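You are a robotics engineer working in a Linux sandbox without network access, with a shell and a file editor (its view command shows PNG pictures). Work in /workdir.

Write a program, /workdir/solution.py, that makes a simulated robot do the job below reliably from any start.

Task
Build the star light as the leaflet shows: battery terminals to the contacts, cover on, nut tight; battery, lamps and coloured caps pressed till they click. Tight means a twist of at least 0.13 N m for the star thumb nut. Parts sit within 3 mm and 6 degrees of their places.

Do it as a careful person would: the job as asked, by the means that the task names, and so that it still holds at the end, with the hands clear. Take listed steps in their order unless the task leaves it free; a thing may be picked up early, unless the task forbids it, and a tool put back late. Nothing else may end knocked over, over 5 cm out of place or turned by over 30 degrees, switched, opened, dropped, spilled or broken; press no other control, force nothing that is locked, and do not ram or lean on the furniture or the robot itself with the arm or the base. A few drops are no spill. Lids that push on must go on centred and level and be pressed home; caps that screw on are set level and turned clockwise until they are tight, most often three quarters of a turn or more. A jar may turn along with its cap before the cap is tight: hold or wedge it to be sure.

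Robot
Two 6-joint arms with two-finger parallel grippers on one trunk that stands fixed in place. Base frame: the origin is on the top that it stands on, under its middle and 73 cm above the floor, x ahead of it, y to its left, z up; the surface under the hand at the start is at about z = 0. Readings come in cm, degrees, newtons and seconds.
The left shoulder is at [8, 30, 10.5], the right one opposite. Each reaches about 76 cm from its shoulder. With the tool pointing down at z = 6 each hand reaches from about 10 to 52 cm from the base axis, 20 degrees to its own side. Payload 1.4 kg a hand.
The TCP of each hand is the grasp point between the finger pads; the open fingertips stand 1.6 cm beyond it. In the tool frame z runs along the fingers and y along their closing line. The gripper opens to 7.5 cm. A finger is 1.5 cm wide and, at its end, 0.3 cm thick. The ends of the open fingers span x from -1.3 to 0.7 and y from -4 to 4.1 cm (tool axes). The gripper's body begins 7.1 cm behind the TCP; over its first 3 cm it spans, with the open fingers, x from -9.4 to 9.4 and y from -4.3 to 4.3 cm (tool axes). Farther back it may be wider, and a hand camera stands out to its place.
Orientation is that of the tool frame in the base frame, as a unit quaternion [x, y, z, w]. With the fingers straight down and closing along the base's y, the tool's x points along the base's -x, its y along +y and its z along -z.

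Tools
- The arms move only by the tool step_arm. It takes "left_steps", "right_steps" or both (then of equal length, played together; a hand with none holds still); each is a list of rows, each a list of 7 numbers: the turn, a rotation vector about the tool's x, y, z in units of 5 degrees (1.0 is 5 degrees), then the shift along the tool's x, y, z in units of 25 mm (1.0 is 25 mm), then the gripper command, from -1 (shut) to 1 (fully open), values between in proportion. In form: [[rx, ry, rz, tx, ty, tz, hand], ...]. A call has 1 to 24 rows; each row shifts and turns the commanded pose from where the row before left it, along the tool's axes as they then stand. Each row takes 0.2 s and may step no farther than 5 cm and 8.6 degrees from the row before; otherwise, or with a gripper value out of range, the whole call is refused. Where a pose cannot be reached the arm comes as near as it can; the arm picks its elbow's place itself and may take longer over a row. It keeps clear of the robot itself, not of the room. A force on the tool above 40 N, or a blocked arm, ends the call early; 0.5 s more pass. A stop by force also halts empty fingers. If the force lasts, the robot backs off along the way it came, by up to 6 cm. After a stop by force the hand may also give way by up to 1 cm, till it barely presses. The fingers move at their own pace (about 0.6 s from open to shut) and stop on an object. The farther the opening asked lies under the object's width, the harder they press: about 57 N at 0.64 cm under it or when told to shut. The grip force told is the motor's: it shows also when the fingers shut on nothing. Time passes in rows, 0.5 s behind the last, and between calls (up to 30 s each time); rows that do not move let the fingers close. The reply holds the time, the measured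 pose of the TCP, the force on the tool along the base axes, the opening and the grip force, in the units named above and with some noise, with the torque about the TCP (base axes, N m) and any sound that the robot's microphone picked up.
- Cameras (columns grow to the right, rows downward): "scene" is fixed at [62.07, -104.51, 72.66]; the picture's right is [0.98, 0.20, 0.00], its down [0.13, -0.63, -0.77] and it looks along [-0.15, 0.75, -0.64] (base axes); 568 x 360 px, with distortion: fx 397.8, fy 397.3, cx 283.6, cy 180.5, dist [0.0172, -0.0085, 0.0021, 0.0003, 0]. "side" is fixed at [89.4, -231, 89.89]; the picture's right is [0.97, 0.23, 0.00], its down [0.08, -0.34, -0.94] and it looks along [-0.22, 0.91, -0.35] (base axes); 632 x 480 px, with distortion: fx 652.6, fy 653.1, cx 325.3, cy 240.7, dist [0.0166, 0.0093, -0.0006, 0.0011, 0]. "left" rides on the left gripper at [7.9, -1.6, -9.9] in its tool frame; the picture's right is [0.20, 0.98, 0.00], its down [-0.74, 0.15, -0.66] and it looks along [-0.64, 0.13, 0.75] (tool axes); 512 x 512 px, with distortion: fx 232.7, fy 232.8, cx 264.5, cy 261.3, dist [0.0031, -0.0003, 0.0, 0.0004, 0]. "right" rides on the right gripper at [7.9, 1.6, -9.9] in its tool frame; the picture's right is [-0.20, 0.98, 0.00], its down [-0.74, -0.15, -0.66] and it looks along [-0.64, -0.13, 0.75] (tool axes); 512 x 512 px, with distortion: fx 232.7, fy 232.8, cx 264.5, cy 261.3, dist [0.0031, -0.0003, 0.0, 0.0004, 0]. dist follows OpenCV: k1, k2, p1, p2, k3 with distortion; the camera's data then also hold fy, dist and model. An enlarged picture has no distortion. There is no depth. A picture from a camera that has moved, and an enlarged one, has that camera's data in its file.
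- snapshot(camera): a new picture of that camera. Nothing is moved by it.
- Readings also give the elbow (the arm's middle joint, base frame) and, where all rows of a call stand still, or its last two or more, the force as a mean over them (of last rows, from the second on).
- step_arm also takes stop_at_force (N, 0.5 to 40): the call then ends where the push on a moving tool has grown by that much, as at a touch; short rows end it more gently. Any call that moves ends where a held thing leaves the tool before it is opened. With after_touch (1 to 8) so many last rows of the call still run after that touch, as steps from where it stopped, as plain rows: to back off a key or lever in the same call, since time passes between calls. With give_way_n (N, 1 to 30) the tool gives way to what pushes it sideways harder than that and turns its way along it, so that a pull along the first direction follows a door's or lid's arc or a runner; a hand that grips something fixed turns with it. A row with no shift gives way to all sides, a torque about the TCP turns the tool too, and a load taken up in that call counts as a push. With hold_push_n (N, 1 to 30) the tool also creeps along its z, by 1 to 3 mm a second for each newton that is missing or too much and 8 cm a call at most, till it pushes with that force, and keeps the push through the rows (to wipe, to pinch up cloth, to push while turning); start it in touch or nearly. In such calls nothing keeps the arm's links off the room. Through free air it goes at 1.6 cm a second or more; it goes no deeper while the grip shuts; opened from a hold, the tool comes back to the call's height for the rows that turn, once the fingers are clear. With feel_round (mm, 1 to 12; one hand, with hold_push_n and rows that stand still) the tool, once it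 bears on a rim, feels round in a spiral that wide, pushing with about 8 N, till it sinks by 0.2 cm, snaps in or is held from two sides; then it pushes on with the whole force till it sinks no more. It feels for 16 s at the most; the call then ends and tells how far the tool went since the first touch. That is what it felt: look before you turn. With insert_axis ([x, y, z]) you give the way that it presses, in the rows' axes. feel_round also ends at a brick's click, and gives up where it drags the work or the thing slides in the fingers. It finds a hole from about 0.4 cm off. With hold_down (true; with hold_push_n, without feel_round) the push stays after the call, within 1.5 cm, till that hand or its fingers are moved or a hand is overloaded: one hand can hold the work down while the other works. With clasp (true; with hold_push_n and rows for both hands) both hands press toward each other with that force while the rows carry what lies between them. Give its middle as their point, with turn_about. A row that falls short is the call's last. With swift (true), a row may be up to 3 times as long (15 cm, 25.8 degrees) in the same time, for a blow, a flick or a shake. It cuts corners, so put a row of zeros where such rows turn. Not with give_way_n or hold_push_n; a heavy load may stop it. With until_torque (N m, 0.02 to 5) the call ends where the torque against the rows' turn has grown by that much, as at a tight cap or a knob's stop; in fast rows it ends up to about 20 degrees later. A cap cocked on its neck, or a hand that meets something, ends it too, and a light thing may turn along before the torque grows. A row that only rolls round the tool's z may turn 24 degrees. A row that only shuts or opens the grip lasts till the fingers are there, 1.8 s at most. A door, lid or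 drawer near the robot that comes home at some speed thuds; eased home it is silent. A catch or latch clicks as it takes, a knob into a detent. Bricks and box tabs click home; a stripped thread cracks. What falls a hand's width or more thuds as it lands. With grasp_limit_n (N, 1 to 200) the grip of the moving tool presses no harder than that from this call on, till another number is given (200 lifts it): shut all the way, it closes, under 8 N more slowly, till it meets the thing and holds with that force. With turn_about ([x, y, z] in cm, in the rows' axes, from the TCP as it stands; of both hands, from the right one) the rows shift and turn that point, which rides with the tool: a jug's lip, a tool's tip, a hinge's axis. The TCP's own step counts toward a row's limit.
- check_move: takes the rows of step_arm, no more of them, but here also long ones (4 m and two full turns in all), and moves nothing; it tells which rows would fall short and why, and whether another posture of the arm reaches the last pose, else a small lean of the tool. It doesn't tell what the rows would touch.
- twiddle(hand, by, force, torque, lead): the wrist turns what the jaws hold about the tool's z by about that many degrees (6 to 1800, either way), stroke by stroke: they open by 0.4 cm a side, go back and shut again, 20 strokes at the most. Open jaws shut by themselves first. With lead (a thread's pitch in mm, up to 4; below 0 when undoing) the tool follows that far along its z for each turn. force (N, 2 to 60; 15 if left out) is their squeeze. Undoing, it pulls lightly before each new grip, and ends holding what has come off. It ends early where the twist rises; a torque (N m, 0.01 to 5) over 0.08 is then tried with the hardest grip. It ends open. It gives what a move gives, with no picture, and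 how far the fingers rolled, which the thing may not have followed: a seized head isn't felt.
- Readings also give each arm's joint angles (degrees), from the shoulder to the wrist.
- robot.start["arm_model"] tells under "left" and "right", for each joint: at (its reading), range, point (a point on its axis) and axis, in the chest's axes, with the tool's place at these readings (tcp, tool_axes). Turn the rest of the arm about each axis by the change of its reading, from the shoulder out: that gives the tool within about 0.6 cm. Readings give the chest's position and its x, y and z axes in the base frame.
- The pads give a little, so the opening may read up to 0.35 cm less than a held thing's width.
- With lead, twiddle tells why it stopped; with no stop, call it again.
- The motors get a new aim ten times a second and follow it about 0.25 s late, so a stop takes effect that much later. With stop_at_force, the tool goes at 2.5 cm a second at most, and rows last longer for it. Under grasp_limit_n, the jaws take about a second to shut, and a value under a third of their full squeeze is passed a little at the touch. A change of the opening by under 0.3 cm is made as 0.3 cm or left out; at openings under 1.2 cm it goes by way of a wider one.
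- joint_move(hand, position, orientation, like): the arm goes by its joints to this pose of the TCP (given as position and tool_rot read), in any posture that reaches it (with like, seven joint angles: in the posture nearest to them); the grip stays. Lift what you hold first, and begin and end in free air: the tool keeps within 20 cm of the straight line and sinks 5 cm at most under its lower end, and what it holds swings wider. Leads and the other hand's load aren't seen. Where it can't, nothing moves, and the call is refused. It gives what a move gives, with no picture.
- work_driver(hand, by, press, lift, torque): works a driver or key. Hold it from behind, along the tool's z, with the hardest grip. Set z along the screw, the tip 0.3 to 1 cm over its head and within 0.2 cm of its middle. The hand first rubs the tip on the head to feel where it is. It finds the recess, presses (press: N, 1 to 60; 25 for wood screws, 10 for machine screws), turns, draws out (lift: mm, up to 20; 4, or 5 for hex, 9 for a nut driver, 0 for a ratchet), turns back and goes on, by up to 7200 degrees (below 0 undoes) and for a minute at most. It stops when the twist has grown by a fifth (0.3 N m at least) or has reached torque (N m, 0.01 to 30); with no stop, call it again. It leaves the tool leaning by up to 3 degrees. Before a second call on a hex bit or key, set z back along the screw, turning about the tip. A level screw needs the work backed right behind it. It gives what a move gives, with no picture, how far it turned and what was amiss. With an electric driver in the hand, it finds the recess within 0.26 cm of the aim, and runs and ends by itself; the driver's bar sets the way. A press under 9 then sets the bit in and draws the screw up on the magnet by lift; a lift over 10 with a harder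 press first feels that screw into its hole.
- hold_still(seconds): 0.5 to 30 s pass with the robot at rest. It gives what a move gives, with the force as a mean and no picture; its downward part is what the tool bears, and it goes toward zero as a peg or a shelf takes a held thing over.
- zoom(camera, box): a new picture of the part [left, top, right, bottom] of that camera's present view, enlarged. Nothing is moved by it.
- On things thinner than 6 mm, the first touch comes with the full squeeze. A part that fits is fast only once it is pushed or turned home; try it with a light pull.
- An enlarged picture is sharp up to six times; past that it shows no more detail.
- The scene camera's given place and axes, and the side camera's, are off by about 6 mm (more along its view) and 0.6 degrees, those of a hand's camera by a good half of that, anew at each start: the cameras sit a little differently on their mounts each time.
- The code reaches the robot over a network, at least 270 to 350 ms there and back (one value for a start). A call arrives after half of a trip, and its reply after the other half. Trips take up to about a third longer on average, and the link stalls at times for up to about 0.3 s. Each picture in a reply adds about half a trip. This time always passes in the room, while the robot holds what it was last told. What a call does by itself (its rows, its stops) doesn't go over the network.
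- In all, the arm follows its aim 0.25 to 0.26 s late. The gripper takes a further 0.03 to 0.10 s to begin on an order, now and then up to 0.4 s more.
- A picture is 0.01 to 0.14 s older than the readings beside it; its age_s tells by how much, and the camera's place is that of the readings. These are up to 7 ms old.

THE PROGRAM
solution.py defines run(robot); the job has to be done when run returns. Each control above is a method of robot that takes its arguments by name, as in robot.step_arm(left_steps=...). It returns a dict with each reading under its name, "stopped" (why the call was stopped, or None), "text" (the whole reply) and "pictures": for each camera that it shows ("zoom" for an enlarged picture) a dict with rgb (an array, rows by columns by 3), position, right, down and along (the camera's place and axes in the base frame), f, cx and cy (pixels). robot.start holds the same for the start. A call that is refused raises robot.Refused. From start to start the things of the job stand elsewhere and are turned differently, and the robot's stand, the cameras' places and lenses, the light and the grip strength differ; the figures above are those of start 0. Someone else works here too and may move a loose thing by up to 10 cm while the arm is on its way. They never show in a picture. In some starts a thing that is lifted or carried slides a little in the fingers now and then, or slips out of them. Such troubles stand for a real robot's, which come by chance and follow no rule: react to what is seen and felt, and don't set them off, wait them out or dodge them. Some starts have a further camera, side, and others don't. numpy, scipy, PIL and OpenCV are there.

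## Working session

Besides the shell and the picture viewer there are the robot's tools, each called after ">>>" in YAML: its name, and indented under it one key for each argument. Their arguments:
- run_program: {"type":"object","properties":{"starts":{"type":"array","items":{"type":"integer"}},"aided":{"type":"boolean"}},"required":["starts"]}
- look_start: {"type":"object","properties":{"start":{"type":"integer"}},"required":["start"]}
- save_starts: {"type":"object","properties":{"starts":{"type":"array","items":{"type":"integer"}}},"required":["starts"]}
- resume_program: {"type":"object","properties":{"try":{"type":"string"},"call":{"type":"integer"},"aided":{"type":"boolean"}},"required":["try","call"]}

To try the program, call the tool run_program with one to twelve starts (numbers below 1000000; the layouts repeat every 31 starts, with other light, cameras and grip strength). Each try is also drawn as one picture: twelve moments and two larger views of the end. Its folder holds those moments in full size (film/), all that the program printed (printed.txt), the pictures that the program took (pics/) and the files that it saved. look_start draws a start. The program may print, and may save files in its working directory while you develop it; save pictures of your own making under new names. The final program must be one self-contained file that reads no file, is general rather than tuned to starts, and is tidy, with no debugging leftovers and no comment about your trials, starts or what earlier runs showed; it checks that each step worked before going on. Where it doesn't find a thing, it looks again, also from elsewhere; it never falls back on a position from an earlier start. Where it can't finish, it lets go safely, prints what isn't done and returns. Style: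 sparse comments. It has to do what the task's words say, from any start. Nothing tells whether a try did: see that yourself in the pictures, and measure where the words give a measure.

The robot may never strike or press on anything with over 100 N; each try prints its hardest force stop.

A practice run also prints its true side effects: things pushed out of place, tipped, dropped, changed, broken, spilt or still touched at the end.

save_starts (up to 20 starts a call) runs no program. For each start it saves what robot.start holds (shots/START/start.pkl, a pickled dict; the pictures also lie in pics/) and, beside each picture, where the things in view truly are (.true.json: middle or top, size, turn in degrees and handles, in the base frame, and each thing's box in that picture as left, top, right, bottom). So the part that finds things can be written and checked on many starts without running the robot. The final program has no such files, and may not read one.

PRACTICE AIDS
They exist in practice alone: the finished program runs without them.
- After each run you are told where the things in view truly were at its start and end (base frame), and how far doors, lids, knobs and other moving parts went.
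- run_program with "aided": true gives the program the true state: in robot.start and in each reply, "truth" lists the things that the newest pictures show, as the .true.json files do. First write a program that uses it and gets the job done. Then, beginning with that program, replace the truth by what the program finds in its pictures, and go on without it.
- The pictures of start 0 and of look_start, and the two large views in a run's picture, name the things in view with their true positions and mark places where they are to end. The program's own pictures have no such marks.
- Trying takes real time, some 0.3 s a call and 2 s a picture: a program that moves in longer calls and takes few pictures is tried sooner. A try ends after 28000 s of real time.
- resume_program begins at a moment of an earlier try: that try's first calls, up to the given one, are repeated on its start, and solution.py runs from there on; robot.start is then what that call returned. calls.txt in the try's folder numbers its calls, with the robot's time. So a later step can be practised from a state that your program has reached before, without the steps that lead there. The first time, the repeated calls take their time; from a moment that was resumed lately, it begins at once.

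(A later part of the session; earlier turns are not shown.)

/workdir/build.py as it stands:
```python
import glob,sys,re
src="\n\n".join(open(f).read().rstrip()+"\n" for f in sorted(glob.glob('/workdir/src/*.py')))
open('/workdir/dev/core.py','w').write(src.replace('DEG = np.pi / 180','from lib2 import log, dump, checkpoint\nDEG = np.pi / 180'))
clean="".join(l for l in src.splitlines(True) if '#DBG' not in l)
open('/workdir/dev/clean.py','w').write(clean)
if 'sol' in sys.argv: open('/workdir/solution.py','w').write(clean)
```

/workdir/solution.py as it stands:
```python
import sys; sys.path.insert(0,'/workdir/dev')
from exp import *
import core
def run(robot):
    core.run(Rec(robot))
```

```bash
cd /workdir && python3 build.py sol && cp solution.py keep/final_b.py && rm -rf keep/src_b && cp -r src keep/src_b && wc -l solution.py && sed -n 1,420p solution.py
```

```text
2108 solution.py
"""Builds the star light: battery, cover, nut, lamps, caps. Units: cm, degrees, newtons."""
import os

for _name in ("OMP_NUM_THREADS", "OPENBLAS_NUM_THREADS"):
    os.environ.setdefault(_name, "1")

import copy
import itertools
from collections import namedtuple
from functools import cached_property

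import cv2
import numpy as np
from scipy.ndimage import gaussian_filter1d
from scipy.optimize import least_squares
from scipy.spatial import ConvexHull
from scipy.spatial.transform import Rotation

DEG = np.pi / 180
X, Y, Z = np.eye(3)


# ---------------------------------------------------------------- geometry

def rot(axis, angle):
    vec = np.asarray(axis, float) * np.asarray(angle, float)[..., None] * DEG
    size, K = np.linalg.norm(vec, axis=-1)[..., None, None], np.cross(np.eye(3), vec[..., None, :])
    return np.eye(3) + np.sinc(size / np.pi) * K + 0.5 * np.sinc(size / (2 * np.pi)) ** 2 * (K @ K)


def pose(R=np.eye(3), p=(0, 0, 0)):
    R, p = np.asarray(R, float), np.asarray(p, float)
    T = np.zeros(np.broadcast_shapes(R.shape[:-2], p.shape[:-1]) + (4, 4))
    T[..., :3, :3], T[..., :3, 3], T[..., 3, 3] = R, p, 1
    return T


def shift(x=0.0, y=0.0, z=0.0):
    return pose(p=(x, y, z))


def inv(T):
    R = np.swapaxes(T[..., :3, :3], -1, -2)
    return pose(R, -(R @ T[..., :3, 3:])[..., 0])


def apply(T, points):
    points = np.asarray(points, float)
    if points.ndim == 1:
        return T[..., :3, :3] @ points + T[..., :3, 3]
    return points @ np.swapaxes(T[..., :3, :3], -1, -2) + T[..., None, :3, 3]


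def twist(x):
    return pose(rot(x[3:6], 1.0), x[:3])


def untwist(T):
    turn = Rotation.from_matrix(T[..., :3, :3].reshape(-1, 3, 3)).as_rotvec() / DEG
    return np.concatenate([T[..., :3, 3], turn.reshape(T.shape[:-2] + (3,))], -1)


def unit(v):
    v = np.asarray(v, float)
    return v / np.maximum(np.linalg.norm(v, axis=-1, keepdims=True), 1e-9)


def norm(v):
    return np.linalg.norm(v, axis=-1)


def angle_between(a, b):
    return np.arccos(np.clip((unit(a) * unit(b)).sum(-1), -1, 1)) / DEG


def heading(v):
    return np.arctan2(v[..., 1], v[..., 0]) / DEG


def swing(a, b):
    """The shortest rotation that takes direction a to direction b."""
    return rot(unit(np.cross(a, b)), angle_between(a, b))


def blend(A, B, t):
    turn = untwist(inv(A) @ B)[3:]
    t = np.asarray(t, float)
    return pose(A[:3, :3] @ rot(turn, t), A[:3, 3] + t[..., None] * (B[:3, 3] - A[:3, 3]))


def grid(*axes):
    return np.array(list(itertools.product(*axes)), float).T


# -------------------------------------------------------------- kinematics

UPPER, FORE, BEND, WRIST = 26.4, 25.224, 13.76, 7.4
TOOL = np.array([4.4, 0, 16.63])
LOW = np.array([-140, -85, 31, -86, 18, -115.0])
HIGH = np.array([165, 112, 170, 86, 162, 115.0])


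def forward(base, q):
    """Tool pose, and the places of elbow, wrist pitch joint, wrist motor and wrist centre."""
    q = np.moveaxis(np.asarray(q, float), -1, 0)
    A = rot(Z, q[0])
    elbow = base + 2 * A[..., 0] + UPPER * (A @ rot(Y, q[1]))[..., 2]
    pitch = elbow + FORE * (A @ rot(Y, q[1] + q[2] - BEND))[..., 2]
    B = A @ rot(Y, q[1] + q[2] + q[3])
    centre = pitch + WRIST * B[..., 2]
    R = B @ rot(X, q[4] - 90) @ rot(Z, q[5])
    return pose(R, centre + R @ TOOL), np.stack([elbow, pitch, centre - 5.5 * B[..., 0], centre], -2)


def inverse(base, T, stretch=False):
    """Joint angles of a tool pose; out of reach they are NaN, or with `stretch` the nearest."""
    R = T[..., :3, :3]
    w = T[..., :3, 3] - R @ TOOL - base
    yaw = heading(w)
    M = rot(Z, -yaw) @ R
    pitch = np.arctan2(M[..., 0, 2], M[..., 2, 2]) / DEG % 360
    M = rot(Y, -pitch) @ M
    side = np.arctan2(-M[..., 1, 2], M[..., 2, 2]) / DEG
    roll = heading((rot(X, -side) @ M)[..., 0])
    r = np.hypot(w[..., 0], w[..., 1]) - 2 - WRIST * np.sin(pitch * DEG)
    h = w[..., 2] - WRIST * np.cos(pitch * DEG)
    c = (r * r + h * h - UPPER ** 2 - FORE ** 2) / (2 * UPPER * FORE)
    bend = np.arccos(np.clip(c, -1, 1) if stretch else np.where(np.abs(c) <= 1, c, np.nan))
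    shoulder = (np.arctan2(r, h) - np.arctan2(FORE * np.sin(bend), UPPER + FORE * np.cos(bend))) / DEG
    elbow = bend / DEG + BEND
    return np.stack([yaw, shoulder, elbow, pitch - shoulder - elbow, side + 90, roll], -1)


def leeway(q):
    return np.nan_to_num(np.minimum(q - LOW, HIGH - q).min(-1), nan=-99.0)


def bent(q, flex):
    """True joint angles from the motors': an offset each, and a sag with the hand's lever about the joint."""
    upper, fore, pitch, side = (a * DEG for a in (q[..., 1], q[..., 1] + q[..., 2] - BEND, q[..., 1:4].sum(-1),
                                                  q[..., 4] - 90))
    hand = (WRIST + 4 * np.cos(side)) * np.sin(pitch)
    elbow = FORE * np.sin(fore) + hand
    levers = 0 * hand, UPPER * np.sin(upper) + elbow - 35, elbow - 28, hand, 4 * np.sin(side) * np.cos(pitch), 0 * hand
    return q + flex[0] + flex[1] * np.stack(levers, -1)


# ------------------------------------------------------------------ models

# Colours as they look once the mat is balanced to MAT.
MAT, WOOD, GOLD, WHITE = (115, 125, 128), (215, 190, 135), (185, 155, 65), (220, 220, 205)
GREY, SLATE, BLACK, METAL = (135, 137, 137), (110, 108, 103), (50, 50, 50), (141, 143, 145)
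COLLAR, CREAM, BRASS = (215, 219, 217), (218, 217, 185), (186, 154, 68)
TEAL, NAVY, BAND = (77, 172, 172), (45, 105, 148), (210, 180, 65)
CAP_COLOURS = {"red": (209, 67, 58), "green": (86, 169, 89), "yellow": (224, 197, 67),
               "blue": (69, 123, 193), "pink": (208, 129, 159)}

# The kit's frame lies under the star's middle, x towards the stud, y away from the label.
BOARD_TOP, FLOOR, WALL_TOP, SOCKET_TOP, STUD_TOP = 0.9, 2.5, 3.15, 3.71, 5.7
STUD_X, SOCKET_RING = 2.8, 8.84
# The leaflet's view from above: direction of each colour's socket.
SOCKETS = {"red": 90, "green": 18, "yellow": -54, "blue": -126, "pink": 162}


class Solid:
    """A convex piece of one colour; traced pieces give edges to fit on."""

    def __init__(self, points, colour, traced=True):
        self.points, self.colour, self.traced = np.array(points, float), colour, traced
        hull = ConvexHull(self.points)
        self.planes = np.unique(hull.equations.round(6), axis=0)
        edges = np.array([(*np.delete(corners, k), i, j)
                          for i, corners in enumerate(hull.simplices) for k, j in enumerate(hull.neighbors[i])
                          if j > i and hull.equations[i, :3] @ hull.equations[j, :3] < 0.9999])
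        self.ends, self.sides = edges[:, :2], hull.equations[edges[:, 2:]]
        self.middle = self.points.mean(0)
        self.radius = norm(self.points - self.middle).max()


class Body:
    def __init__(self, solids, T=np.eye(4)):
        self.solids, self.T = solids, T

    @property
    def p(self):
        return self.T[:3, 3]

    @cached_property
    def points(self):
        return np.vstack([s.points for s in self.solids])

    def at(self, T):
        return Body(self.solids, T)


def box(x0, x1, y0, y1, z0, z1):
    return grid((x0, x1), (y0, y1), (z0, z1)).T


def lathe(profile, at=(0, 0), sides=24):
    a = np.arange(sides) * 2 * np.pi / sides
    return np.vstack([np.c_[at[0] + r * np.cos(a), at[1] + r * np.sin(a), np.full(sides, z)] for r, z in profile])


def polar(radius, angle):
    return radius * np.array([np.cos(angle * DEG), np.sin(angle * DEG)])


def star_solids():
    rim = [polar(7.93 if k % 2 else 15.85, 90 + 36 * k) for k in range(10)]
    solids = []
    for k, a in enumerate(rim):
        b = rim[k - 1]
        n = 0.145 * unit((b - a)[::-1] * (1, -1))
        solids.append(Solid([(*(e + s * n), z) for e in (a, b) for s in (1, -1) for z in (0.97, WALL_TOP)], GOLD))
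        if k % 2 == 0:
            kite = (a, b, rim[k + 1], (0, 0))
            solids.append(Solid([(*e, z) for e in kite for z in (BOARD_TOP, FLOOR)], WHITE, False))
    for angle in SOCKETS.values():
        ring = [(1.55, FLOOR), (1.55, SOCKET_TOP - 0.17), (1.38, SOCKET_TOP)]
        solids.append(Solid(lathe(ring, polar(SOCKET_RING, angle)), GREY))
    for piece in ((-3.7, 1.82, 1.365, 1.61), (-3.7, 1.82, -1.61, -1.365), (1.58, 1.82, -1.61, 1.61)):
        solids.append(Solid(box(*piece, FLOOR, 2.87), BLACK))
    return solids + [
        Solid(box(-3.7, -3.4, -1.78, 1.78, FLOOR, 3.85), None, False),
        Solid(box(-1.4, 1.4, -7.32, -5.83, FLOOR, FLOOR + 0.15), BLACK),
        Solid(lathe([(0.245, FLOOR), (0.245, STUD_TOP - 0.2), (0.15, STUD_TOP)], (STUD_X, 0), 12), (165, 165, 165))]


def board_solids():
    return [Solid(box(-33.5, 33.5, -14.7, 16.85, 0.8, BOARD_TOP), MAT),
            Solid(box(-33.75, 33.75, -14.9, 17.05, 0, 0.8), (170, 130, 80), False),
            Solid(box(-33.4, -10.64, 10.86, 13.5, BOARD_TOP, 2.1), WOOD),
            Solid(box(22.3, 32.3, -14.3, -12.7, 0.8, BOARD_TOP + 0.01), WHITE, False),
            Solid(box(-100, 61, -41, 39, -2, 0), WOOD, False)]


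def lamp_solids():
    """Round parts have their axis along z, a lamp or cap with its dome upwards."""
    dome = [(0.675, 0.56), (0.675, 0.87), (0.625, 1.1), (0.475, 1.3), (0.275, 1.42), (0.07, 1.47)]
    return [Solid(lathe([(0.375, -1.5), (0.495, -1.4), (0.495, -0.5)]), METAL),
            Solid(lathe([(0.785, -0.5), (0.785, 0.49), (0.715, 0.56)]), (195, 197, 197)), Solid(lathe(dome), CREAM)]


def cap_solids(colour):
    return [Solid(lathe([(1.915, -2.24), (1.915, 1.07), (1.61, 1.75), (0.8, 2.28)]), colour),
            Solid(lathe([(1.62, -2.26), (1.62, -2.23)]), np.multiply(colour, 0.4))]


def nut_solids():
    return [Solid(lathe([(1.178, -0.7), (1.178, 0.7)]), BRASS),
            Solid(lathe([(0.277, -0.71), (0.277, 0.71)], sides=12), (55, 40, 15))]


def battery_solids():
    """The terminals point along -x."""
    block = np.vstack([box(0.11 * x - 2.0, 2.39 - 0.11 * x, 0.11 * y - 1.3, 1.3 - 0.11 * y, 0.11 * z - 0.86,
                           0.86 - 0.11 * z) for x, y, z in 1 - np.eye(3)])
    band = np.minimum(block[block[:, 2] > 0] * 1.004, (-1.05, 2, 2))
    studs = [Solid(lathe([(r, -2.39), (r, -2)], (0, y), 12)[:, ::-1], METAL) for r, y in ((0.4, 0.64), (0.3, -0.645))]
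    return [Solid(block, NAVY), Solid(band, BAND)] + studs


def cover_solids():
    return [Solid(box(-4, 4, -2, 2, -1.15, 1.15), TEAL),
            Solid(lathe([(0.355, 1.14), (0.355, 1.16)], (STUD_X, 0), 12), (20, 45, 45))]


def finger_points(side, gap):
    """Corners of a finger's blade and of its root, in the tool's frame."""
    blade = [(0.45, 0, 1.6), (-0.55, 0, 1.6), (0.45, 0.3, 1.6), (-0.55, 0.3, 1.6), (0.55, 0.2, -3.4),
             (-5.0, 0.2, -3.4), (0.55, 1.9, -3.4), (-5.0, 1.9, -3.4)]
    root = blade[4:] + [(x, y, z) for x in (0.55, -9.5) for y in (0.4, 3.1) for z in (-5.1, -6.9)]
    return [(np.array(piece) + (0, gap / 2, 0)) * (1, side, 1) for piece in (blade, root)]


def fingertip_solids(gap):
    end, waist, root = (box(x, 0.47, *y, z, z) + (0, gap / 2, 0) for x, y, z in (
        (-0.55, (0.07, 0.27), 1.58), (-2.4, (0.1, 0.76), -0.6), (-5, (0.2, 1.8), -3.4)))
    return [Solid(np.vstack([waist, piece]) * (1, side, 1), BLACK, piece is end)
            for piece in (end, root) for side in (1, -1)]


def hand_solids(gap):
    pieces = finger_points(1, gap) + finger_points(-1, gap) + [box(-9.5, 0.7, -4.5, 4.5, -14, -6.2)]
    return [Solid(piece, BLACK, False) for piece in pieces]


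STAR, BOARD = Body(star_solids()), Body(board_solids())
KIT = Body(STAR.solids + BOARD.solids)


# ------------------------------------------------------------------ vision

OPPONENT = np.array([[0.2, 0.2, 0.2], [0.8, -0.8, 0], [0.5, 0.5, -1]], np.float32)
UNKNOWN = (140, 135, 125)


def camera_pose(picture):
    axes = np.c_[picture["right"], picture["down"], picture["along"]]
    return pose(Rotation.from_matrix(axes).as_matrix(), picture["position"])


class View:
    """An undistorted picture with its camera's pose and the hand that is in its way."""

    def __init__(self, picture, gain=1.0):
        self.T, self.f, self.hand = camera_pose(picture), float(picture["f"]), []
        self.centre = np.array([picture["cx"], picture["cy"]], float) - 0.5
        self.rgb = (picture["rgb"][..., :3] * gain).astype(np.float32)
        if picture.get("dist") is not None:
            ideal = np.array([[self.f, 0, self.centre[0]], [0, self.f, self.centre[1]], [0, 0, 1]])
            real = ideal * [[1, 1, 1], [1, picture.get("fy", self.f) / self.f, 1], [1, 1, 1]]
            self.rgb = cv2.undistort(self.rgb, real, np.array(picture["dist"], float), None, ideal)
        self.size = np.array(self.rgb.shape[1::-1])

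    @cached_property
    def features(self):
        return self.rgb @ OPPONENT.T

    def move(self, T):
        self.T, self.hand = T @ self.T, [body.at(T @ body.T) for body in self.hand]

    def crop(self, point, span, scale):
        """The part round a point, `span` cm wide, at no more than `scale` pixels a cm."""
        shrink, view = min(1.0, scale / abs(self.scale(point))), copy.copy(self)
        half = span * abs(self.scale(point)) / 2
        low, high = (np.clip(self.project(point) + s * half, 0, self.size).astype(int) for s in (-1, 1))
        if (high - low).min() < 12:
            return None
        vars(view).pop("features", None)
        view.rgb = cv2.resize(self.rgb[low[1]:high[1], low[0]:high[0]], None, fx=shrink, fy=shrink,
                              interpolation=cv2.INTER_AREA)
        view.f, view.centre = self.f * shrink, (self.centre - low + 0.5) * shrink - 0.5
        view.size = np.array(view.rgb.shape[1::-1])
        return view

    def onto(self, pixels, height):
        """Where the rays through some pixels meet a level plane."""
        rays = self.rays(np.atleast_2d(pixels))
        return self.T[:3, 3] + rays * ((height - self.T[2, 3]) / np.minimum(rays[:, 2], -1e-3))[:, None]

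    def project(self, points):
        local = apply(inv(self.T), points)
        return local[..., :2] / np.maximum(local[..., 2:], 1e-3) * self.f + self.centre

    def rays(self, pixels):
        return np.c_[(pixels - self.centre) / self.f, np.ones(len(pixels))] @ self.T[:3, :3].T

    def inside(self, pixels, border=3):
        return ((pixels > border) & (pixels < self.size - 1 - border)).all(-1)

    def colours(self, pixels):
        return self.rgb[tuple(np.rint(pixels[:, ::-1]).astype(int).T)]

    def scale(self, point):
        return self.f / apply(inv(self.T), point)[2]

    def steepness(self, point):
        return unit(self.T[:3, 3] - point)[2]


def tone(rgb):
    """Colour coordinates in which shading counts for little: hue and saturation as a vector, and brightness."""
    rgb = np.asarray(rgb, np.float32) + 4
    total = rgb.sum(-1, keepdims=True)
    return np.concatenate([rgb[..., ::2] / total - 1 / 3, 0.06 * np.log(total)], -1)


def misfit(tones, colour, palest=0.45, deepest=1.6):
    """How far some tones lie from a colour that gloss may pale and shade may deepen."""
    own = tone(colour)
    hue = own[..., :2]
    depth = np.clip((tones[..., :2] * hue).sum(-1) / ((hue * hue).sum(-1) + 1e-6), palest, deepest)
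    return np.hypot(norm(tones[..., :2] - depth[..., None] * hue), tones[..., 2] - own[..., 2])


def cast(bodies, origin, rays):
    """For each ray the first solid met (100 * body + solid, or -1), its colour and the depth."""
    depth, owner = np.full(len(rays), np.inf), np.full(len(rays), -1)
    colour = np.tile(np.array(UNKNOWN, float), (len(rays), 1))
    square = (rays * rays).sum(1)
    for b, body in enumerate(bodies):
        o, d = apply(inv(body.T), origin), rays @ body.T[:3, :3]
        for k, solid in enumerate(body.solids):
            m = solid.middle - o
            near = np.nonzero(m @ m - (d @ m) ** 2 / square < solid.radius ** 2)[0]
            if not len(near):
                continue
            slope = d[near] @ solid.planes[:, :3].T
            t = -(solid.planes[:, :3] @ o + solid.planes[:, 3]) / np.where(np.abs(slope) < 1e-9, 1e-9, slope)
            enter, leave = np.where(slope < 0, t, -np.inf).max(1), np.where(slope >= 0, t, np.inf).min(1)
            hit = (enter < leave) & (enter > 0) & (enter < depth[near])
            at = near[hit]
            depth[at], owner[at] = enter[hit], 100 * b + k
            colour[at] = np.nan if solid.colour is None else solid.colour
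    return owner, colour, depth


def outline(body, view, others, step):
    """Visible silhouette points of a body: places, picture normals, expected contrast, origin."""
    eye, ahead = apply(inv(body.T), view.T[:3, 3]), view.T[:3, 2] @ body.T[:3, :3]
    rows = [np.zeros((0, 9))]
    for k, solid in enumerate(body.solids):
        facing = solid.sides @ np.r_[eye, 1]
        ends = solid.ends[(facing[:, 0] * facing[:, 1] < 0) & ((solid.points - eye) @ ahead > 1)[solid.ends].any(1)]
        if not solid.traced or not len(ends):
            continue
        a, b = apply(body.T, solid.points)[ends.T]
        near, far = ((e - view.T[:3, 3]) @ view.T[:3, 2] for e in (a, b))
        length = np.minimum(norm(b - a) * view.f / np.maximum((near + far) / 2, 10), 2500)
        total = np.r_[0, np.cumsum(length)]
        along = np.arange(step / 2, total[-1], step)
        e = np.searchsorted(total, along) - 1
        t = ((along - total[e]) / length[e])[:, None]
        places = a[e] + t * (b - a)[e]
        out = np.cross(places - view.T[:3, 3], (b - a)[e])
        out *= np.sign((out * (places - apply(body.T, solid.middle))).sum(1))[:, None]
        rows.append(np.c_[places, unit((out @ view.T[:3, :3])[:, :2]), np.full(len(e), k), ends[e], t])
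    rows = np.vstack(rows)
```

```bash
cd /workdir && sed -n 420,900p solution.py
```

```text
    rows = np.vstack(rows)
    rows = rows[view.inside(view.project(rows[:, :3]))]
    pixels, normals, n = view.project(rows[:, :3]), rows[:, 3:5], len(rows)
    rays = view.rays(np.vstack([pixels - 1.2 * normals, pixels + 1.2 * normals]))
    owner, colour, depth = cast([body] + others + view.hand, view.T[:3, 3], rays)
    contrast = (colour[n:] - colour[:n]) @ OPPONENT.T
    seen = (owner[:n] == rows[:, 5]) & (np.nan_to_num(norm(contrast)) > 10)
    seen &= (owner[n:] < 100) | (depth[n:] > depth[:n] - 1)
    return rows[seen, :3], normals[seen], contrast[seen], rows[seen, 5:]


def strips(view, pixels, normals, reach):
    """The picture across some edge points, in three strips side by side."""
    across, along = pixels[:, None] + np.arange(-reach, reach + 1)[:, None] * normals[:, None], normals[:, None, ::-1]
    return [cv2.remap(view.features, np.float32(across + along * (aside, -aside)), None, cv2.INTER_LINEAR,
                      borderMode=cv2.BORDER_REPLICATE) for aside in (-1.2, 0, 1.2)]


def edge_response(view, pixels, normals, contrast, reach, blur, shaded=False):
    """How well the picture shows the expected contrast at each offset; in shade either side may be the brighter."""
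    slope = gaussian_filter1d(sum(strips(view, pixels, normals, reach + 3)), blur, axis=1, order=1)[:, 3:-3] * blur
    expected = np.array([contrast] + [contrast * (0, 1, 1) + step * X for step in (30, -30) if shaded])[:, :, None]
    agreed = np.maximum((slope * unit(expected)).sum(-1), 0)
    return (agreed ** 3 / (norm(slope) + 1) ** 2 / np.clip(norm(expected), 20, 60)).max(0)


def nearest_edges(response, reach):
    offsets, rows = np.arange(-reach, reach + 1), np.arange(len(response))
    peak = np.zeros(response.shape, bool)
    peak[:, 1:-1] = (response[:, 1:-1] >= response[:, :-2]) & (response[:, 1:-1] > response[:, 2:])
    merit = peak * np.minimum(response, 0.9) * np.exp(-1.1 * (offsets / reach) ** 2)
    j = np.clip(merit.argmax(1), 1, 2 * reach - 1)
    a, b, c = response[rows, j - 1], response[rows, j], response[rows, j + 1]
    found = offsets[j] + np.clip(0.5 * (a - c) / np.minimum(a - 2 * b + c, -1e-6), -0.5, 0.5)
    return found, np.where(peak[rows, j] & (b > 0.12), np.minimum(b / 0.45, 1), 0)


def edge_jacobian(view, places, normals, frame):
    local = apply(inv(view.T), places)
    pull = np.c_[normals, -(normals * local[:, :2]).sum(1) / local[:, 2]] * view.f / local[:, 2:]
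    pull = pull @ view.T[:3, :3].T @ frame[:3, :3]
    return np.c_[pull, np.cross(apply(inv(frame), places), pull) * DEG]


class Fit:
    """Moves a body until its outline lies on the pictures' edges.

    sigma is the prior spread of the move in `frame`; slack that of each camera's own error.
    Reaches of 10 px and more are searched at random, shorter ones solved by least squares.
    """

    def __init__(self, body, views, others, sigma, frame=None, reaches=(24, 12, 6, 4, 3), slack=0.0, step=5,
                 shaded=False):
        frame = pose(p=body.p) if frame is None else frame
        self.T, self.support, self.count, self.information = body.T, 0.0, 0, np.zeros((6, 6))
        spread = np.r_[sigma, np.repeat([max(slack * abs(v.scale(body.p)), 1e-3) for v in views], 2)]
        x, rng = np.zeros(len(spread)), np.random.default_rng(0)
        for reach in reaches:
            rows, responses = [], []
            for k, view in enumerate(views):
                places, normals, contrast, _ = outline(body.at(self.T), view, others, step)
                if not len(places):
                    continue
                own = slice(6 + 2 * k, 8 + 2 * k)
                J = np.zeros((len(places), len(x)))
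                J[:, :6], J[:, own] = edge_jacobian(view, places, normals, frame @ shift(*x[:3])), normals
                rows.append(J)
                responses.append(edge_response(view, view.project(places) + x[own], normals, contrast, reach,
                                               1 + reach / 24, shaded))
            if sum(map(len, rows)) < 8:
                self.support = 0.0
                return
            J, response = np.vstack(rows), np.vstack(responses)
            if reach >= 10:
                x = x + self.search(J, response, reach, x, spread, rng)
            else:
                x = x + self.solve(J, response, reach, x, spread)
            self.T = frame @ twist(x) @ inv(frame) @ body.T
        self.move = x[:6]

    @staticmethod
    def search(J, response, reach, x, spread, rng):
        cover = np.linalg.inv(np.diag(spread ** -2.0) + J.T @ J / len(J) * (2.5 / reach) ** 2)
        mean, rows = np.zeros(len(x)), np.arange(len(J))
        for blur in np.array([1 / 6, 1 / 9, 1 / 14, 1 / 20]) * reach:
            merit = gaussian_filter1d(np.minimum(response, 0.6), max(blur, 0.8), axis=1) * max(blur, 1)
            merit[:, [0, -1]] = merit.mean()
            trials = mean + rng.standard_normal((700, len(x))) @ np.linalg.cholesky(cover).T
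            score = merit[rows, np.clip(np.rint(trials @ J.T).astype(int) + reach, 0, 2 * reach)].mean(1)
            best = trials[np.argsort(0.004 * (((x + trials) / spread) ** 2).sum(1) - score)[:30]]
            mean, cover = best[:8].mean(0), np.cov(best.T) + 0.05 * cover
        return mean

    def solve(self, J, response, reach, x, spread):
        found, strength = nearest_edges(response, reach)
        move, noise = np.zeros(len(x)), 1.5 * max(1.0, len(J) / 150) ** 0.5
        for _ in range(5):
            weight = strength / (1 + ((found - J @ move) / max(1.2, reach / 3)) ** 2) ** 2
            H = J.T @ (J * weight[:, None]) / noise ** 2
            move = np.linalg.solve(H + np.diag(spread ** -2.0), J.T @ (weight * found) / noise ** 2 - x / spread ** 2)
        self.support, self.count, self.information = weight.mean(), len(J), H[:6, :6]
        return move


def crispness(body, view, others):
    """The share of a body's outline along which an edge runs, however faint."""
    view = view.crop(body.p, 8, 24)
    if view is None or len((edge := outline(body, view, others, 2))[0]) < 8:
        return 0.0
    left, middle, right = (strip * (1.5, 1, 1) for strip in strips(view, view.project(edge[0]), edge[1], 6))
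    across = norm(gaussian_filter1d(left + middle + right, 1, axis=1, order=1)) / 3
    along = norm(gaussian_filter1d(left - right, 1, axis=1)) / 2.4
    ridge = across[:, 5:8] - (across[:, 3:6] + across[:, 7:10]) / 2 - 1.5 * along[:, 5:8]
    return np.clip(ridge.max(1) * 110 / max(np.median(middle[..., 0]), 30), 0, 1).mean()


def likeness(body, view, others):
    """The share of a body that is in sight, and how well the colours on and round it bear it out."""
    corners = view.project(apply(body.T, body.points))
    low, high = corners.min(0), corners.max(0)
    pixels = low + grid(*[np.linspace(-0.2, 1.2, 30)] * 2).T * (high - low)
    rays, eye = view.rays(pixels), view.T[:3, 3]
    own, colour, depth = cast([body], eye, rays)
    _, behind, other_depth = cast(others + view.hand, eye, rays)
    shown = view.inside(pixels, 1) & ~np.isnan(behind[:, 0])
    on, off = shown & (own >= 0) & (depth < other_depth), shown & (own < 0)
    if on.sum() < 15:
        return 0.0, 0.0
    seen = np.zeros((len(pixels), 3))
    seen[shown] = tone(view.colours(pixels[shown]))
    as_ground = misfit(seen, np.nan_to_num(behind), 0.8, 1.25)
    as_body, as_main = misfit(seen, colour), misfit(seen, np.median(colour[on], axis=0), 0.7)
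    agree = np.where(as_body < as_ground, np.exp(-(as_body / 0.08) ** 2), 0)[on].sum()
    spill = ((as_main < 0.6 * as_ground) & (as_main < 0.05))[off].sum()
    expected, found = ((c - c.mean(0)) @ OPPONENT.T * (1, 1, 1.5) for c in (colour[on], view.colours(pixels[on])))
    pattern = ((expected * found).mean() + 3) / ((expected ** 2).mean() + 3)
    return on.sum() / (own >= 0).sum(), agree / (on.sum() + spill) * np.clip(0.3 + 1.4 * pattern, 0.3, 1)


def mat_colours(view):
    pixels = grid(*(range(8, n - 8, 8) for n in view.size)).T
    colour = cast([KIT] + view.hand, view.T[:3, 3], view.rays(pixels))[1]
    on_mat = (colour == MAT).all(1)
    return view.colours(pixels[on_mat])


def find_kit(view):
    """The kit's pose in the base frame and the fit's support, from one picture of the whole table."""
    xs, ys, around = np.arange(-50.0, 130), np.arange(-90.0, 90), np.arange(-42.0, 43)
    pixels = view.project(np.c_[grid(xs, ys).T, np.full(len(xs) * len(ys), 2.0)]).astype(np.float32)
    pixels = pixels.reshape(len(xs), len(ys), 2)
    weights = np.float32([2, 0.5, 0.5])
    top = cv2.remap(cv2.GaussianBlur(view.features * weights, (0, 0), 1), pixels[..., 0], pixels[..., 1],
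                    cv2.INTER_LINEAR, borderMode=cv2.BORDER_REPLICATE)
    plan = np.c_[grid(around, around).T, np.full(len(around) ** 2, -1000.0)]
    drawing = np.nan_to_num(cast([KIT], 1002 * Z, plan)[1], nan=60).astype(np.float32) @ OPPONENT.T * weights
    mask = ((np.abs(plan[:, 0]) < 37) & (np.abs(plan[:, 1]) < 19)).astype(np.float32)
    shape, middle, guesses = (len(around),) * 2, len(around) // 2, []
    for yaw in range(0, 360, 4):
        turn = cv2.getRotationMatrix2D((middle, middle), yaw, 1)
        match = cv2.matchTemplate(top, cv2.warpAffine(drawing.reshape(shape + (3,)), turn, shape),
                                  cv2.TM_CCOEFF_NORMED, mask=cv2.warpAffine(mask.reshape(shape), turn, shape))
        match = np.where(np.abs(match) < 1, match, 0)
        i, j = np.unravel_index(match.argmax(), match.shape)
        guesses.append((match[i, j], pose(rot(Z, yaw), (xs[i + middle], ys[j + middle], 0))))
    guesses.sort(key=lambda guess: -guess[0])
    fits = [Fit(KIT.at(T), [view], [], [2, 2, 0.3, 0.3, 0.3, 4], reaches=(12, 6, 4, 3), step=3)
            for _, T in guesses[:10]]
    return max(((fit.T, fit.support * min(fit.count / 300, 1)) for fit in fits), key=lambda found: found[1])


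# -------------------------------------------------------------- free space

CELL, CORNER, CELLS = 0.2, np.array([-70.0, -70.0]), np.array([700, 600])
# Room kept free behind the board for the leaflet and the things that stand beside it.
KEEP_OUT = Body([Solid(np.vstack([box(-5, 45, 19.5, 50, 0, 0.1), box(-5, 45, 29.5, 50, 32, 32.1)]), None, False),
                 Solid(box(-34, -17, 25, 50, 0, 14.5), None, False),
                 Solid(box(-17, -4, 25.5, 50, 0, 9.5), None, False)])
# The robot's mast and the arms' feet, in the base frame.
STAND = Body([Solid(lathe([(4.7, 0), (4.7, 3.6)]), SLATE, False),
              Solid(np.vstack([lathe([(3.3, 0), (3.3, 9)]), lathe([(2.5, 45)], (-10, 0))]), BLACK, False)]
             + [Solid(piece + (6, y, 0), BLACK, False) for y in (30, -30)
                for piece in (box(-4, 4, -10.2, 10.2, 0, 1), lathe([(5, 0), (5, 16)]))])


def stamp(heights, body):
    back = inv(body.T)
    for solid in body.solids:
        corners = (apply(body.T, solid.points)[:, :2] - CORNER) / CELL
        low, high = (np.clip(c, 0, CELLS).astype(int) for c in (corners.min(0), corners.max(0) + 2))
        xs, ys = ((np.arange(low[k], high[k]) * CELL + CORNER[k]).astype(np.float32) for k in (0, 1))
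        top, bottom = (np.full((len(xs), len(ys)), v, np.float32) for v in (np.inf, -np.inf))
        for a, b, c, d in (solid.planes @ back).astype(np.float32):
            level = -(a * xs[:, None] + b * ys + d) / (c if abs(c) > 1e-4 else 1e-4)
            top, bottom = (top, np.maximum(bottom, level)) if c < -1e-4 else (np.minimum(top, level), bottom)
        patch = heights[low[0]:high[0], low[1]:high[1]]
        patch[:] = np.where(top >= bottom, np.maximum(patch, top), patch)
    return heights


def lookup(heights, points):
    cells = np.rint((np.nan_to_num(points[..., :2]) - CORNER) / CELL).astype(int)
    return heights[np.clip(cells[..., 0], 0, CELLS[0] - 1), np.clip(cells[..., 1], 0, CELLS[1] - 1)]


def skin(points, spacing):
    """Points spread over the convex hull of some corners, the corners among them."""
    corners = np.asarray(points, float)
    cloud = [corners]
    for a, b, c in corners[ConvexHull(corners).simplices]:
        n = int(max(norm(b - a), norm(c - a), norm(c - b)) / spacing * 2) + 1
        u, v = grid(range(n + 1), range(n + 1)) / n
        cloud.append((a + u[:, None] * (b - a) + v[:, None] * (c - a))[u + v <= 1.001])
    cloud = np.vstack(cloud)
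    first = np.unique(np.rint(cloud / spacing), axis=0, return_index=True)[1]
    return np.vstack([corners, cloud[first[first >= len(corners)]]])


BLADE, ROOT = (skin(piece, spacing) for piece, spacing in zip(finger_points(1, 0), (0.45, 1.4)))
HOUSING = np.vstack([skin(piece, 1.8) for piece in (
    box(-9.5, 0.7, -4.4, 4.4, -9, -6.9), lathe([(3.4, -18), (3.4, -9)], (-4.4, 0), 8),
    apply(pose(rot(Z, 11.5) @ rot(Y, -41), (7.9, 1.6, -9.9)), box(-1.1, 1.1, -1.1, 1.1, -2.1, 0.1)),
    [*box(7, 8, 1, 2, -11, -10), *box(-2, -1, 0.5, 1.5, -16, -14)])])


def on_fingers(T, points, gap):
    """Some points of each finger, for tool poses and openings."""
    half = (np.asarray(gap) / 2)[..., None, None] * T[..., None, :3, 1]
    return np.concatenate([apply(T, points) + half, apply(T, points * (1, -1, 1)) - half], -2)


class Space:
    """A height map of all that stands on the table; the hand has to stay above it."""

    def __init__(self, ground, bodies):
        self.heights, self.layers = ground.copy(), {}
        for body in bodies:
            stamp(self.heights, body)

    def room(self, points, margin):
        """The least height of each set of points over what lies within the margin of them."""
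        size = 2 * int(round(margin / CELL)) + 1
        if size not in self.layers:
            shape = cv2.MORPH_ELLIPSE if size < 20 else cv2.MORPH_RECT
            self.layers[size] = cv2.dilate(self.heights, cv2.getStructuringElement(shape, (size, size)))
        return (points[..., 2] - lookup(self.layers[size], points)).min(-1, initial=np.inf)

    def hand_rooms(self, T, width, opening, margin):
        """The room under the gripper's body and under its fingers, as they close from `opening` over a width."""
        body = np.minimum(self.room(apply(T, HOUSING), margin + 0.8),
                          self.room(on_fingers(T, ROOT, width + opening / 2), margin + 0.6 + opening / 4))
        gaps = {0, opening}
        return body - 0.2, np.min([self.room(on_fingers(T, BLADE, width + gap), margin) for gap in gaps], 0)

    def link_room(self, joints):
        share = np.linspace(0, 1, 6)[:, None]
        forearm = joints[..., :1, :] * (1 - share) + joints[..., 1:2, :] * share
        return self.room(np.concatenate([forearm, joints[..., 2:, :]], -2), 4.4) - 4.5


# --------------------------------------------------------------------- arm

FULL_OPEN, GIVE = 7.5, 0.027
PADS, TIPS = 1.1 * Z, 1.6 * Z
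CORNERS = np.vstack([grid((-9.5, -4.4, 0.7), (-4.4, 0, 4.4), (-7,)).T, (8.5, 1.6, -10.5)])
FINGER = np.vstack([skin(piece, spacing) for piece, spacing in zip(finger_points(1, 0), (1.2, 2.5))])


class Trouble(Exception):
    """A step did not go as planned."""


class Arm:
    """One arm. Its poses and joint angles are the true ones, in the kit's frame, as far as calibrated."""

    def __init__(self, robot, side):
        self.robot, self.side, self.reply = robot, side, robot.start
        self.base = np.array([6, 30 if side == "left" else -30, 10.5])
        self.told_mount = inv(self.told) @ camera_pose(robot.start["pictures"][side])
        self.kit, self.mount, self.flex = np.eye(4), self.told_mount, np.zeros((2, 6))
        self.opening, self.heard, self.gain, self.at_rest = self.width, "", np.ones(3), False

    def reading(self, name):
        return np.array(self.reply[f"{self.side}_{name}"], float)

    @property
    def told(self):
        return pose(Rotation.from_quat(self.reading("tool_rot")).as_matrix(), self.reading("position"))

    @property
    def width(self):
        return float(self.reading("grip_width"))

    @property
    def q(self):
        return bent(inverse(self.base, self.told, stretch=True), self.flex)

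    @property
    def T(self):
        return self.tool(self.q)

    def motor_joints(self, q):
        guess = 2 * q - bent(q, self.flex)
        return guess + q - bent(guess, self.flex)

    def tool(self, q):
        return inv(self.kit) @ forward(self.base, q)[0]

    def links(self, q):
        return apply(inv(self.kit), forward(self.base, q)[1])

    def joints(self, T, stretch=False):
        return inverse(self.base, self.kit @ T, stretch)

    def leeway(self, q):
        """Degrees to the nearest joint's end; nearness to the robot's mast or the arm's own foot counts alike."""
        T, links = forward(self.base, q)
        hand = np.maximum(np.abs(apply(T, CORNERS) - self.base) - (0, 0, 8), 0)
        room = np.minimum(norm(links[..., 1:, :2]).min(-1) - 9.7, norm(hand).min(-1) - 7.7)
        return np.minimum(leeway(2 * q - bent(q, self.flex)), 4 * np.nan_to_num(room))

    def admits(self, q, gap):
        """The robot keeps the fingers, by the motors' readings, off a box round its foot and a disc round its mast."""
        fingers = on_fingers(forward(self.base, self.motor_joints(q))[0], FINGER, gap)
        foot = np.abs(fingers - self.base * (1, 1, 0)) - (3.6, 10, 6.1)
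        disc = np.stack([norm(fingers[..., :2]) - 4.5, np.abs(fingers[..., 2] - 2.8) - 0.8], -1)
        return np.min([norm(np.maximum(beyond, 0)).min(-1) for beyond in (foot, disc)], 0) > 1.15

    def line(self, A, B):
        return self.joints(blend(A, B, np.linspace(0, 1, int(norm(B[:3, 3] - A[:3, 3]) / 0.5) + 3)), True)

    def way_up(self, T):
        """Upwards, as nearly as the fingers can slide off a part; close by the mast, away from it as well."""
        off = (apply(T, TIPS) - inv(self.kit)[:3, 3]) * (1, 1, 0)
        up = Z + 0.7 * unit(off) * (norm(off) < 8)
        return unit(up - up @ T[:3, 1] * T[:3, 1])

    def raised(self, T, height, up=Z):
        """Postures from a pose upwards, the tool leaning outwards as far as the joints need it."""
        across = rot(Z, self.joints(T, True)[0] - heading(self.kit[:3, 0])) @ Y
        heights = np.linspace(0, height, int(height / 0.5) + 2)
        q = self.joints(pose(rot(across, -np.arange(50.0)) @ T[:3, :3], T[:3, 3] + heights[:, None, None] * up), True)
        slack = np.minimum(self.leeway(q), min(self.leeway(q[0, 0]), 0.5) - 0.05)
        return q[np.arange(len(q)), slack.round(2).argmax(1)]

    def call(self, control, **arguments):
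        try:
            reply = getattr(self.robot, control)(**arguments)
        except self.robot.Refused as refusal:
            raise Trouble(f"{control} was refused: {refusal}") from refusal
        self.heard += str(reply.get("heard", ""))
        return reply

    def send(self, steps, **options):
        """Plays steps (shift and turn in the tool's axes); returns why they were stopped, if they were."""
        grip = float(np.clip(2 * self.opening / FULL_OPEN - 1, -1, 1))
        rows = [[*map(float, np.r_[step[3:] / 5, step[:3] / 2.5]), grip] for step in np.asarray(steps, float)]
        for first in range(0, len(rows), 24):
            self.reply = self.call("step_arm", **{f"{self.side}_steps": rows[first:first + 24]}, **options)
            self.at_rest = False
            if stopped := self.reply.get("stopped"):
                return stopped
        return None

    def rest(self):
        """Waits for the wrist, which creeps on after a move, and reads the pose anew."""
        if not self.at_rest:
            self.reply, self.at_rest = self.call("hold_still", seconds=0.5), True

    def follow(self, path, speed=4.4, **options):
        """Follows a path of joint angles from where the arm is, easing in and out; speed in cm a row."""
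        path = self.motor_joints(np.vstack([self.q, path]))
        poses = forward(self.base, path)[0]
        steps = untwist(inv(poses[:-1]) @ poses[1:])
        time = np.r_[0, np.cumsum(np.maximum(norm(steps[:, :3]) / speed, norm(steps[:, 3:]) / 7.8) + 1e-6)]
        n = int(np.ceil(time[-1] + min(time[-1], 1.7)))
        pace = np.minimum(np.minimum(np.arange(1, n + 1), np.arange(n, 0, -1)) / 2.5, 1)
        marks = np.r_[0, np.cumsum(pace)] / pace.sum() * time[-1]
        poses = forward(self.base, np.array([np.interp(marks, time, a) for a in path.T]).T)[0]
        return self.send(untwist(inv(poses[:-1]) @ poses[1:]), **options)

    def go(self, T, speed=2.0, **options):
        return self.follow(self.line(self.T, T)[1:], speed, **options)

    def aim(self, T, point, **options):
        """Takes a point of the tool to where it is at the pose T; a turn within the wrist's play is left out."""
        now = self.T
        if norm(untwist(inv(now) @ T)[3:]) < 1.3:
            T = pose(now[:3, :3], apply(T, point) - now[:3, :3] @ point)
        return self.go(T, **options)

    def dip(self, T, point, depth, **options):
        """Takes a point of the tool down through its place at the pose T and `depth` beyond.

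        The wrist, whose joints have the most play, stays at rest, and the way down is made by the shoulder alone.
        """
        goal, joint = apply(T, point), np.eye(6)

        def swung(height):
            q = self.q + np.outer(np.linspace(-3, 3, 121), joint[1])
            return q[np.abs(apply(self.tool(q), point)[:, 2] - height).argmin()]

        self.rest()
        for _ in range(6):
            miss = (apply(self.tool(swung(goal[2])), point) - goal) * (1, 1, 0)
            if norm(miss) < 0.045:
                break
            per_degree = apply(self.tool(self.q + joint[:3]), point) - apply(self.T, point)
            if stopped := self.follow(self.q - np.linalg.solve(per_degree.T, miss) @ joint[:3], 0.12, **options):
                return stopped
        return self.follow(swung(goal[2] - depth), 0.3, **options)

    def miss(self, T, point):
        return apply(self.T, point) - apply(T, point)

    def set_opening(self, opening, **options):
        self.opening = opening
        return self.send(np.zeros((1, 6)), **options)

    def push(self, force, rows=6, slide=(0, 0, 0), **options):
        """Presses straight down, however the tool is tilted."""
        step, down = np.r_[slide @ self.T[:3, :3] / rows, 0, 0, 0], [float(c) for c in -self.T[2, :3]]
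        return self.send([step] * rows, hold_push_n=force, insert_axis=down, **options)

    def height_over(self, T, point):
        """How far a point of the tool stands above its place at the pose T, allowing for the arm's give."""
        return self.miss(T, point)[2] + GIVE * max(self.reading("ft_force")[2], 0)

    def view(self, picture):
        """Pictures are placed by the tool's reading, so that seeing and moving share their errors."""
        view = View(picture, self.gain)
        view.T, view.hand = self.T @ self.mount, [Body(hand_solids(self.width), self.T)]
        return view

    def snapshot(self):
        self.rest()
        return self.view(self.call("snapshot", camera=self.side)["pictures"][self.side])

    def zoom(self, point, span):
        """An enlarged picture of about `span` cm round a point."""
        self.rest()
        whole = self.robot.start["pictures"][self.side]
        local = apply(inv(self.T @ self.mount), point)
        size, depth = np.array(whole["rgb"].shape[1::-1]), max(local[2], 1.0)
        half = np.clip(whole["f"] * span / depth / 2, size.min() / 12, size.min() / 2)
        middle = np.clip(local[:2] / depth * whole["f"] + (whole["cx"], whole["cy"]), half, size - half)
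        corners = [int(c) for c in np.r_[middle - half, middle - half] + np.array([0, 0, 2, 2]) * int(half)]
        return self.view(self.call("zoom", camera=self.side, box=corners)["pictures"]["zoom"])


class Calibration:
    """Finds the joints' offsets and sag, the camera's mount and the kit's pose from pictures of kit and fingers."""

    SAG = np.array([0, 0.01, 0.011, 0.036, 0.04, 0])
    SPREAD = np.r_[1.5, 1, 1.5, 2.5, 2.5, 2, SAG / 2 + 1e-4, [0.5] * 3, [0.4] * 3, 3, 3, 0.5, 0.6, 0.6, 3]
    NOISE = np.array([0.06] * 3 + [0.13] * 3)

    def __init__(self, arm, kit):
        self.arm, self.sights, self.tips, self.mat, self.x = arm, [], [], [], np.zeros(24)
        self.first = arm.kit = pose(rot(Z, heading(kit[:3, 0])), (*kit[:2, 3], 0))

    def add(self, view, others=()):
        """Learns from a picture if it shows enough of the kit, and corrects that picture's pose."""
        if len(self.sights) < 3:
            sigma, reaches = [1, 1, 1, 3, 3, 3], (60, 40, 24, 12, 6, 4, 3)
        else:
            sigma, reaches = [0.25] * 3 + [0.5] * 3, (12, 6, 4, 3)
        fit = Fit(KIT, [view], list(others), sigma, view.T, reaches)
        if fit.support < 0.45 or fit.count < 120:
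            return False
        cover = np.linalg.inv(fit.information + 1e-3 * np.eye(6)) + np.diag(self.NOISE ** 2)
        told = inverse(self.arm.base, self.arm.told, stretch=True)
        self.sights.append((told, inv(fit.T) @ view.T, np.linalg.cholesky(np.linalg.inv(cover))))
        view.move(inv(fit.T))
        self.add_fingers(view)
        self.x = least_squares(self.errors, self.x, loss="soft_l1", f_scale=2).x
        self.arm.flex, self.arm.mount, self.arm.kit = self.unpack(self.x)
        if len(self.sights) <= 6:
            self.mat.extend(mat_colours(view) / self.arm.gain)
            self.arm.gain = MAT / np.median(self.mat, axis=0) if len(self.mat) > 50 else self.arm.gain
        return True
```

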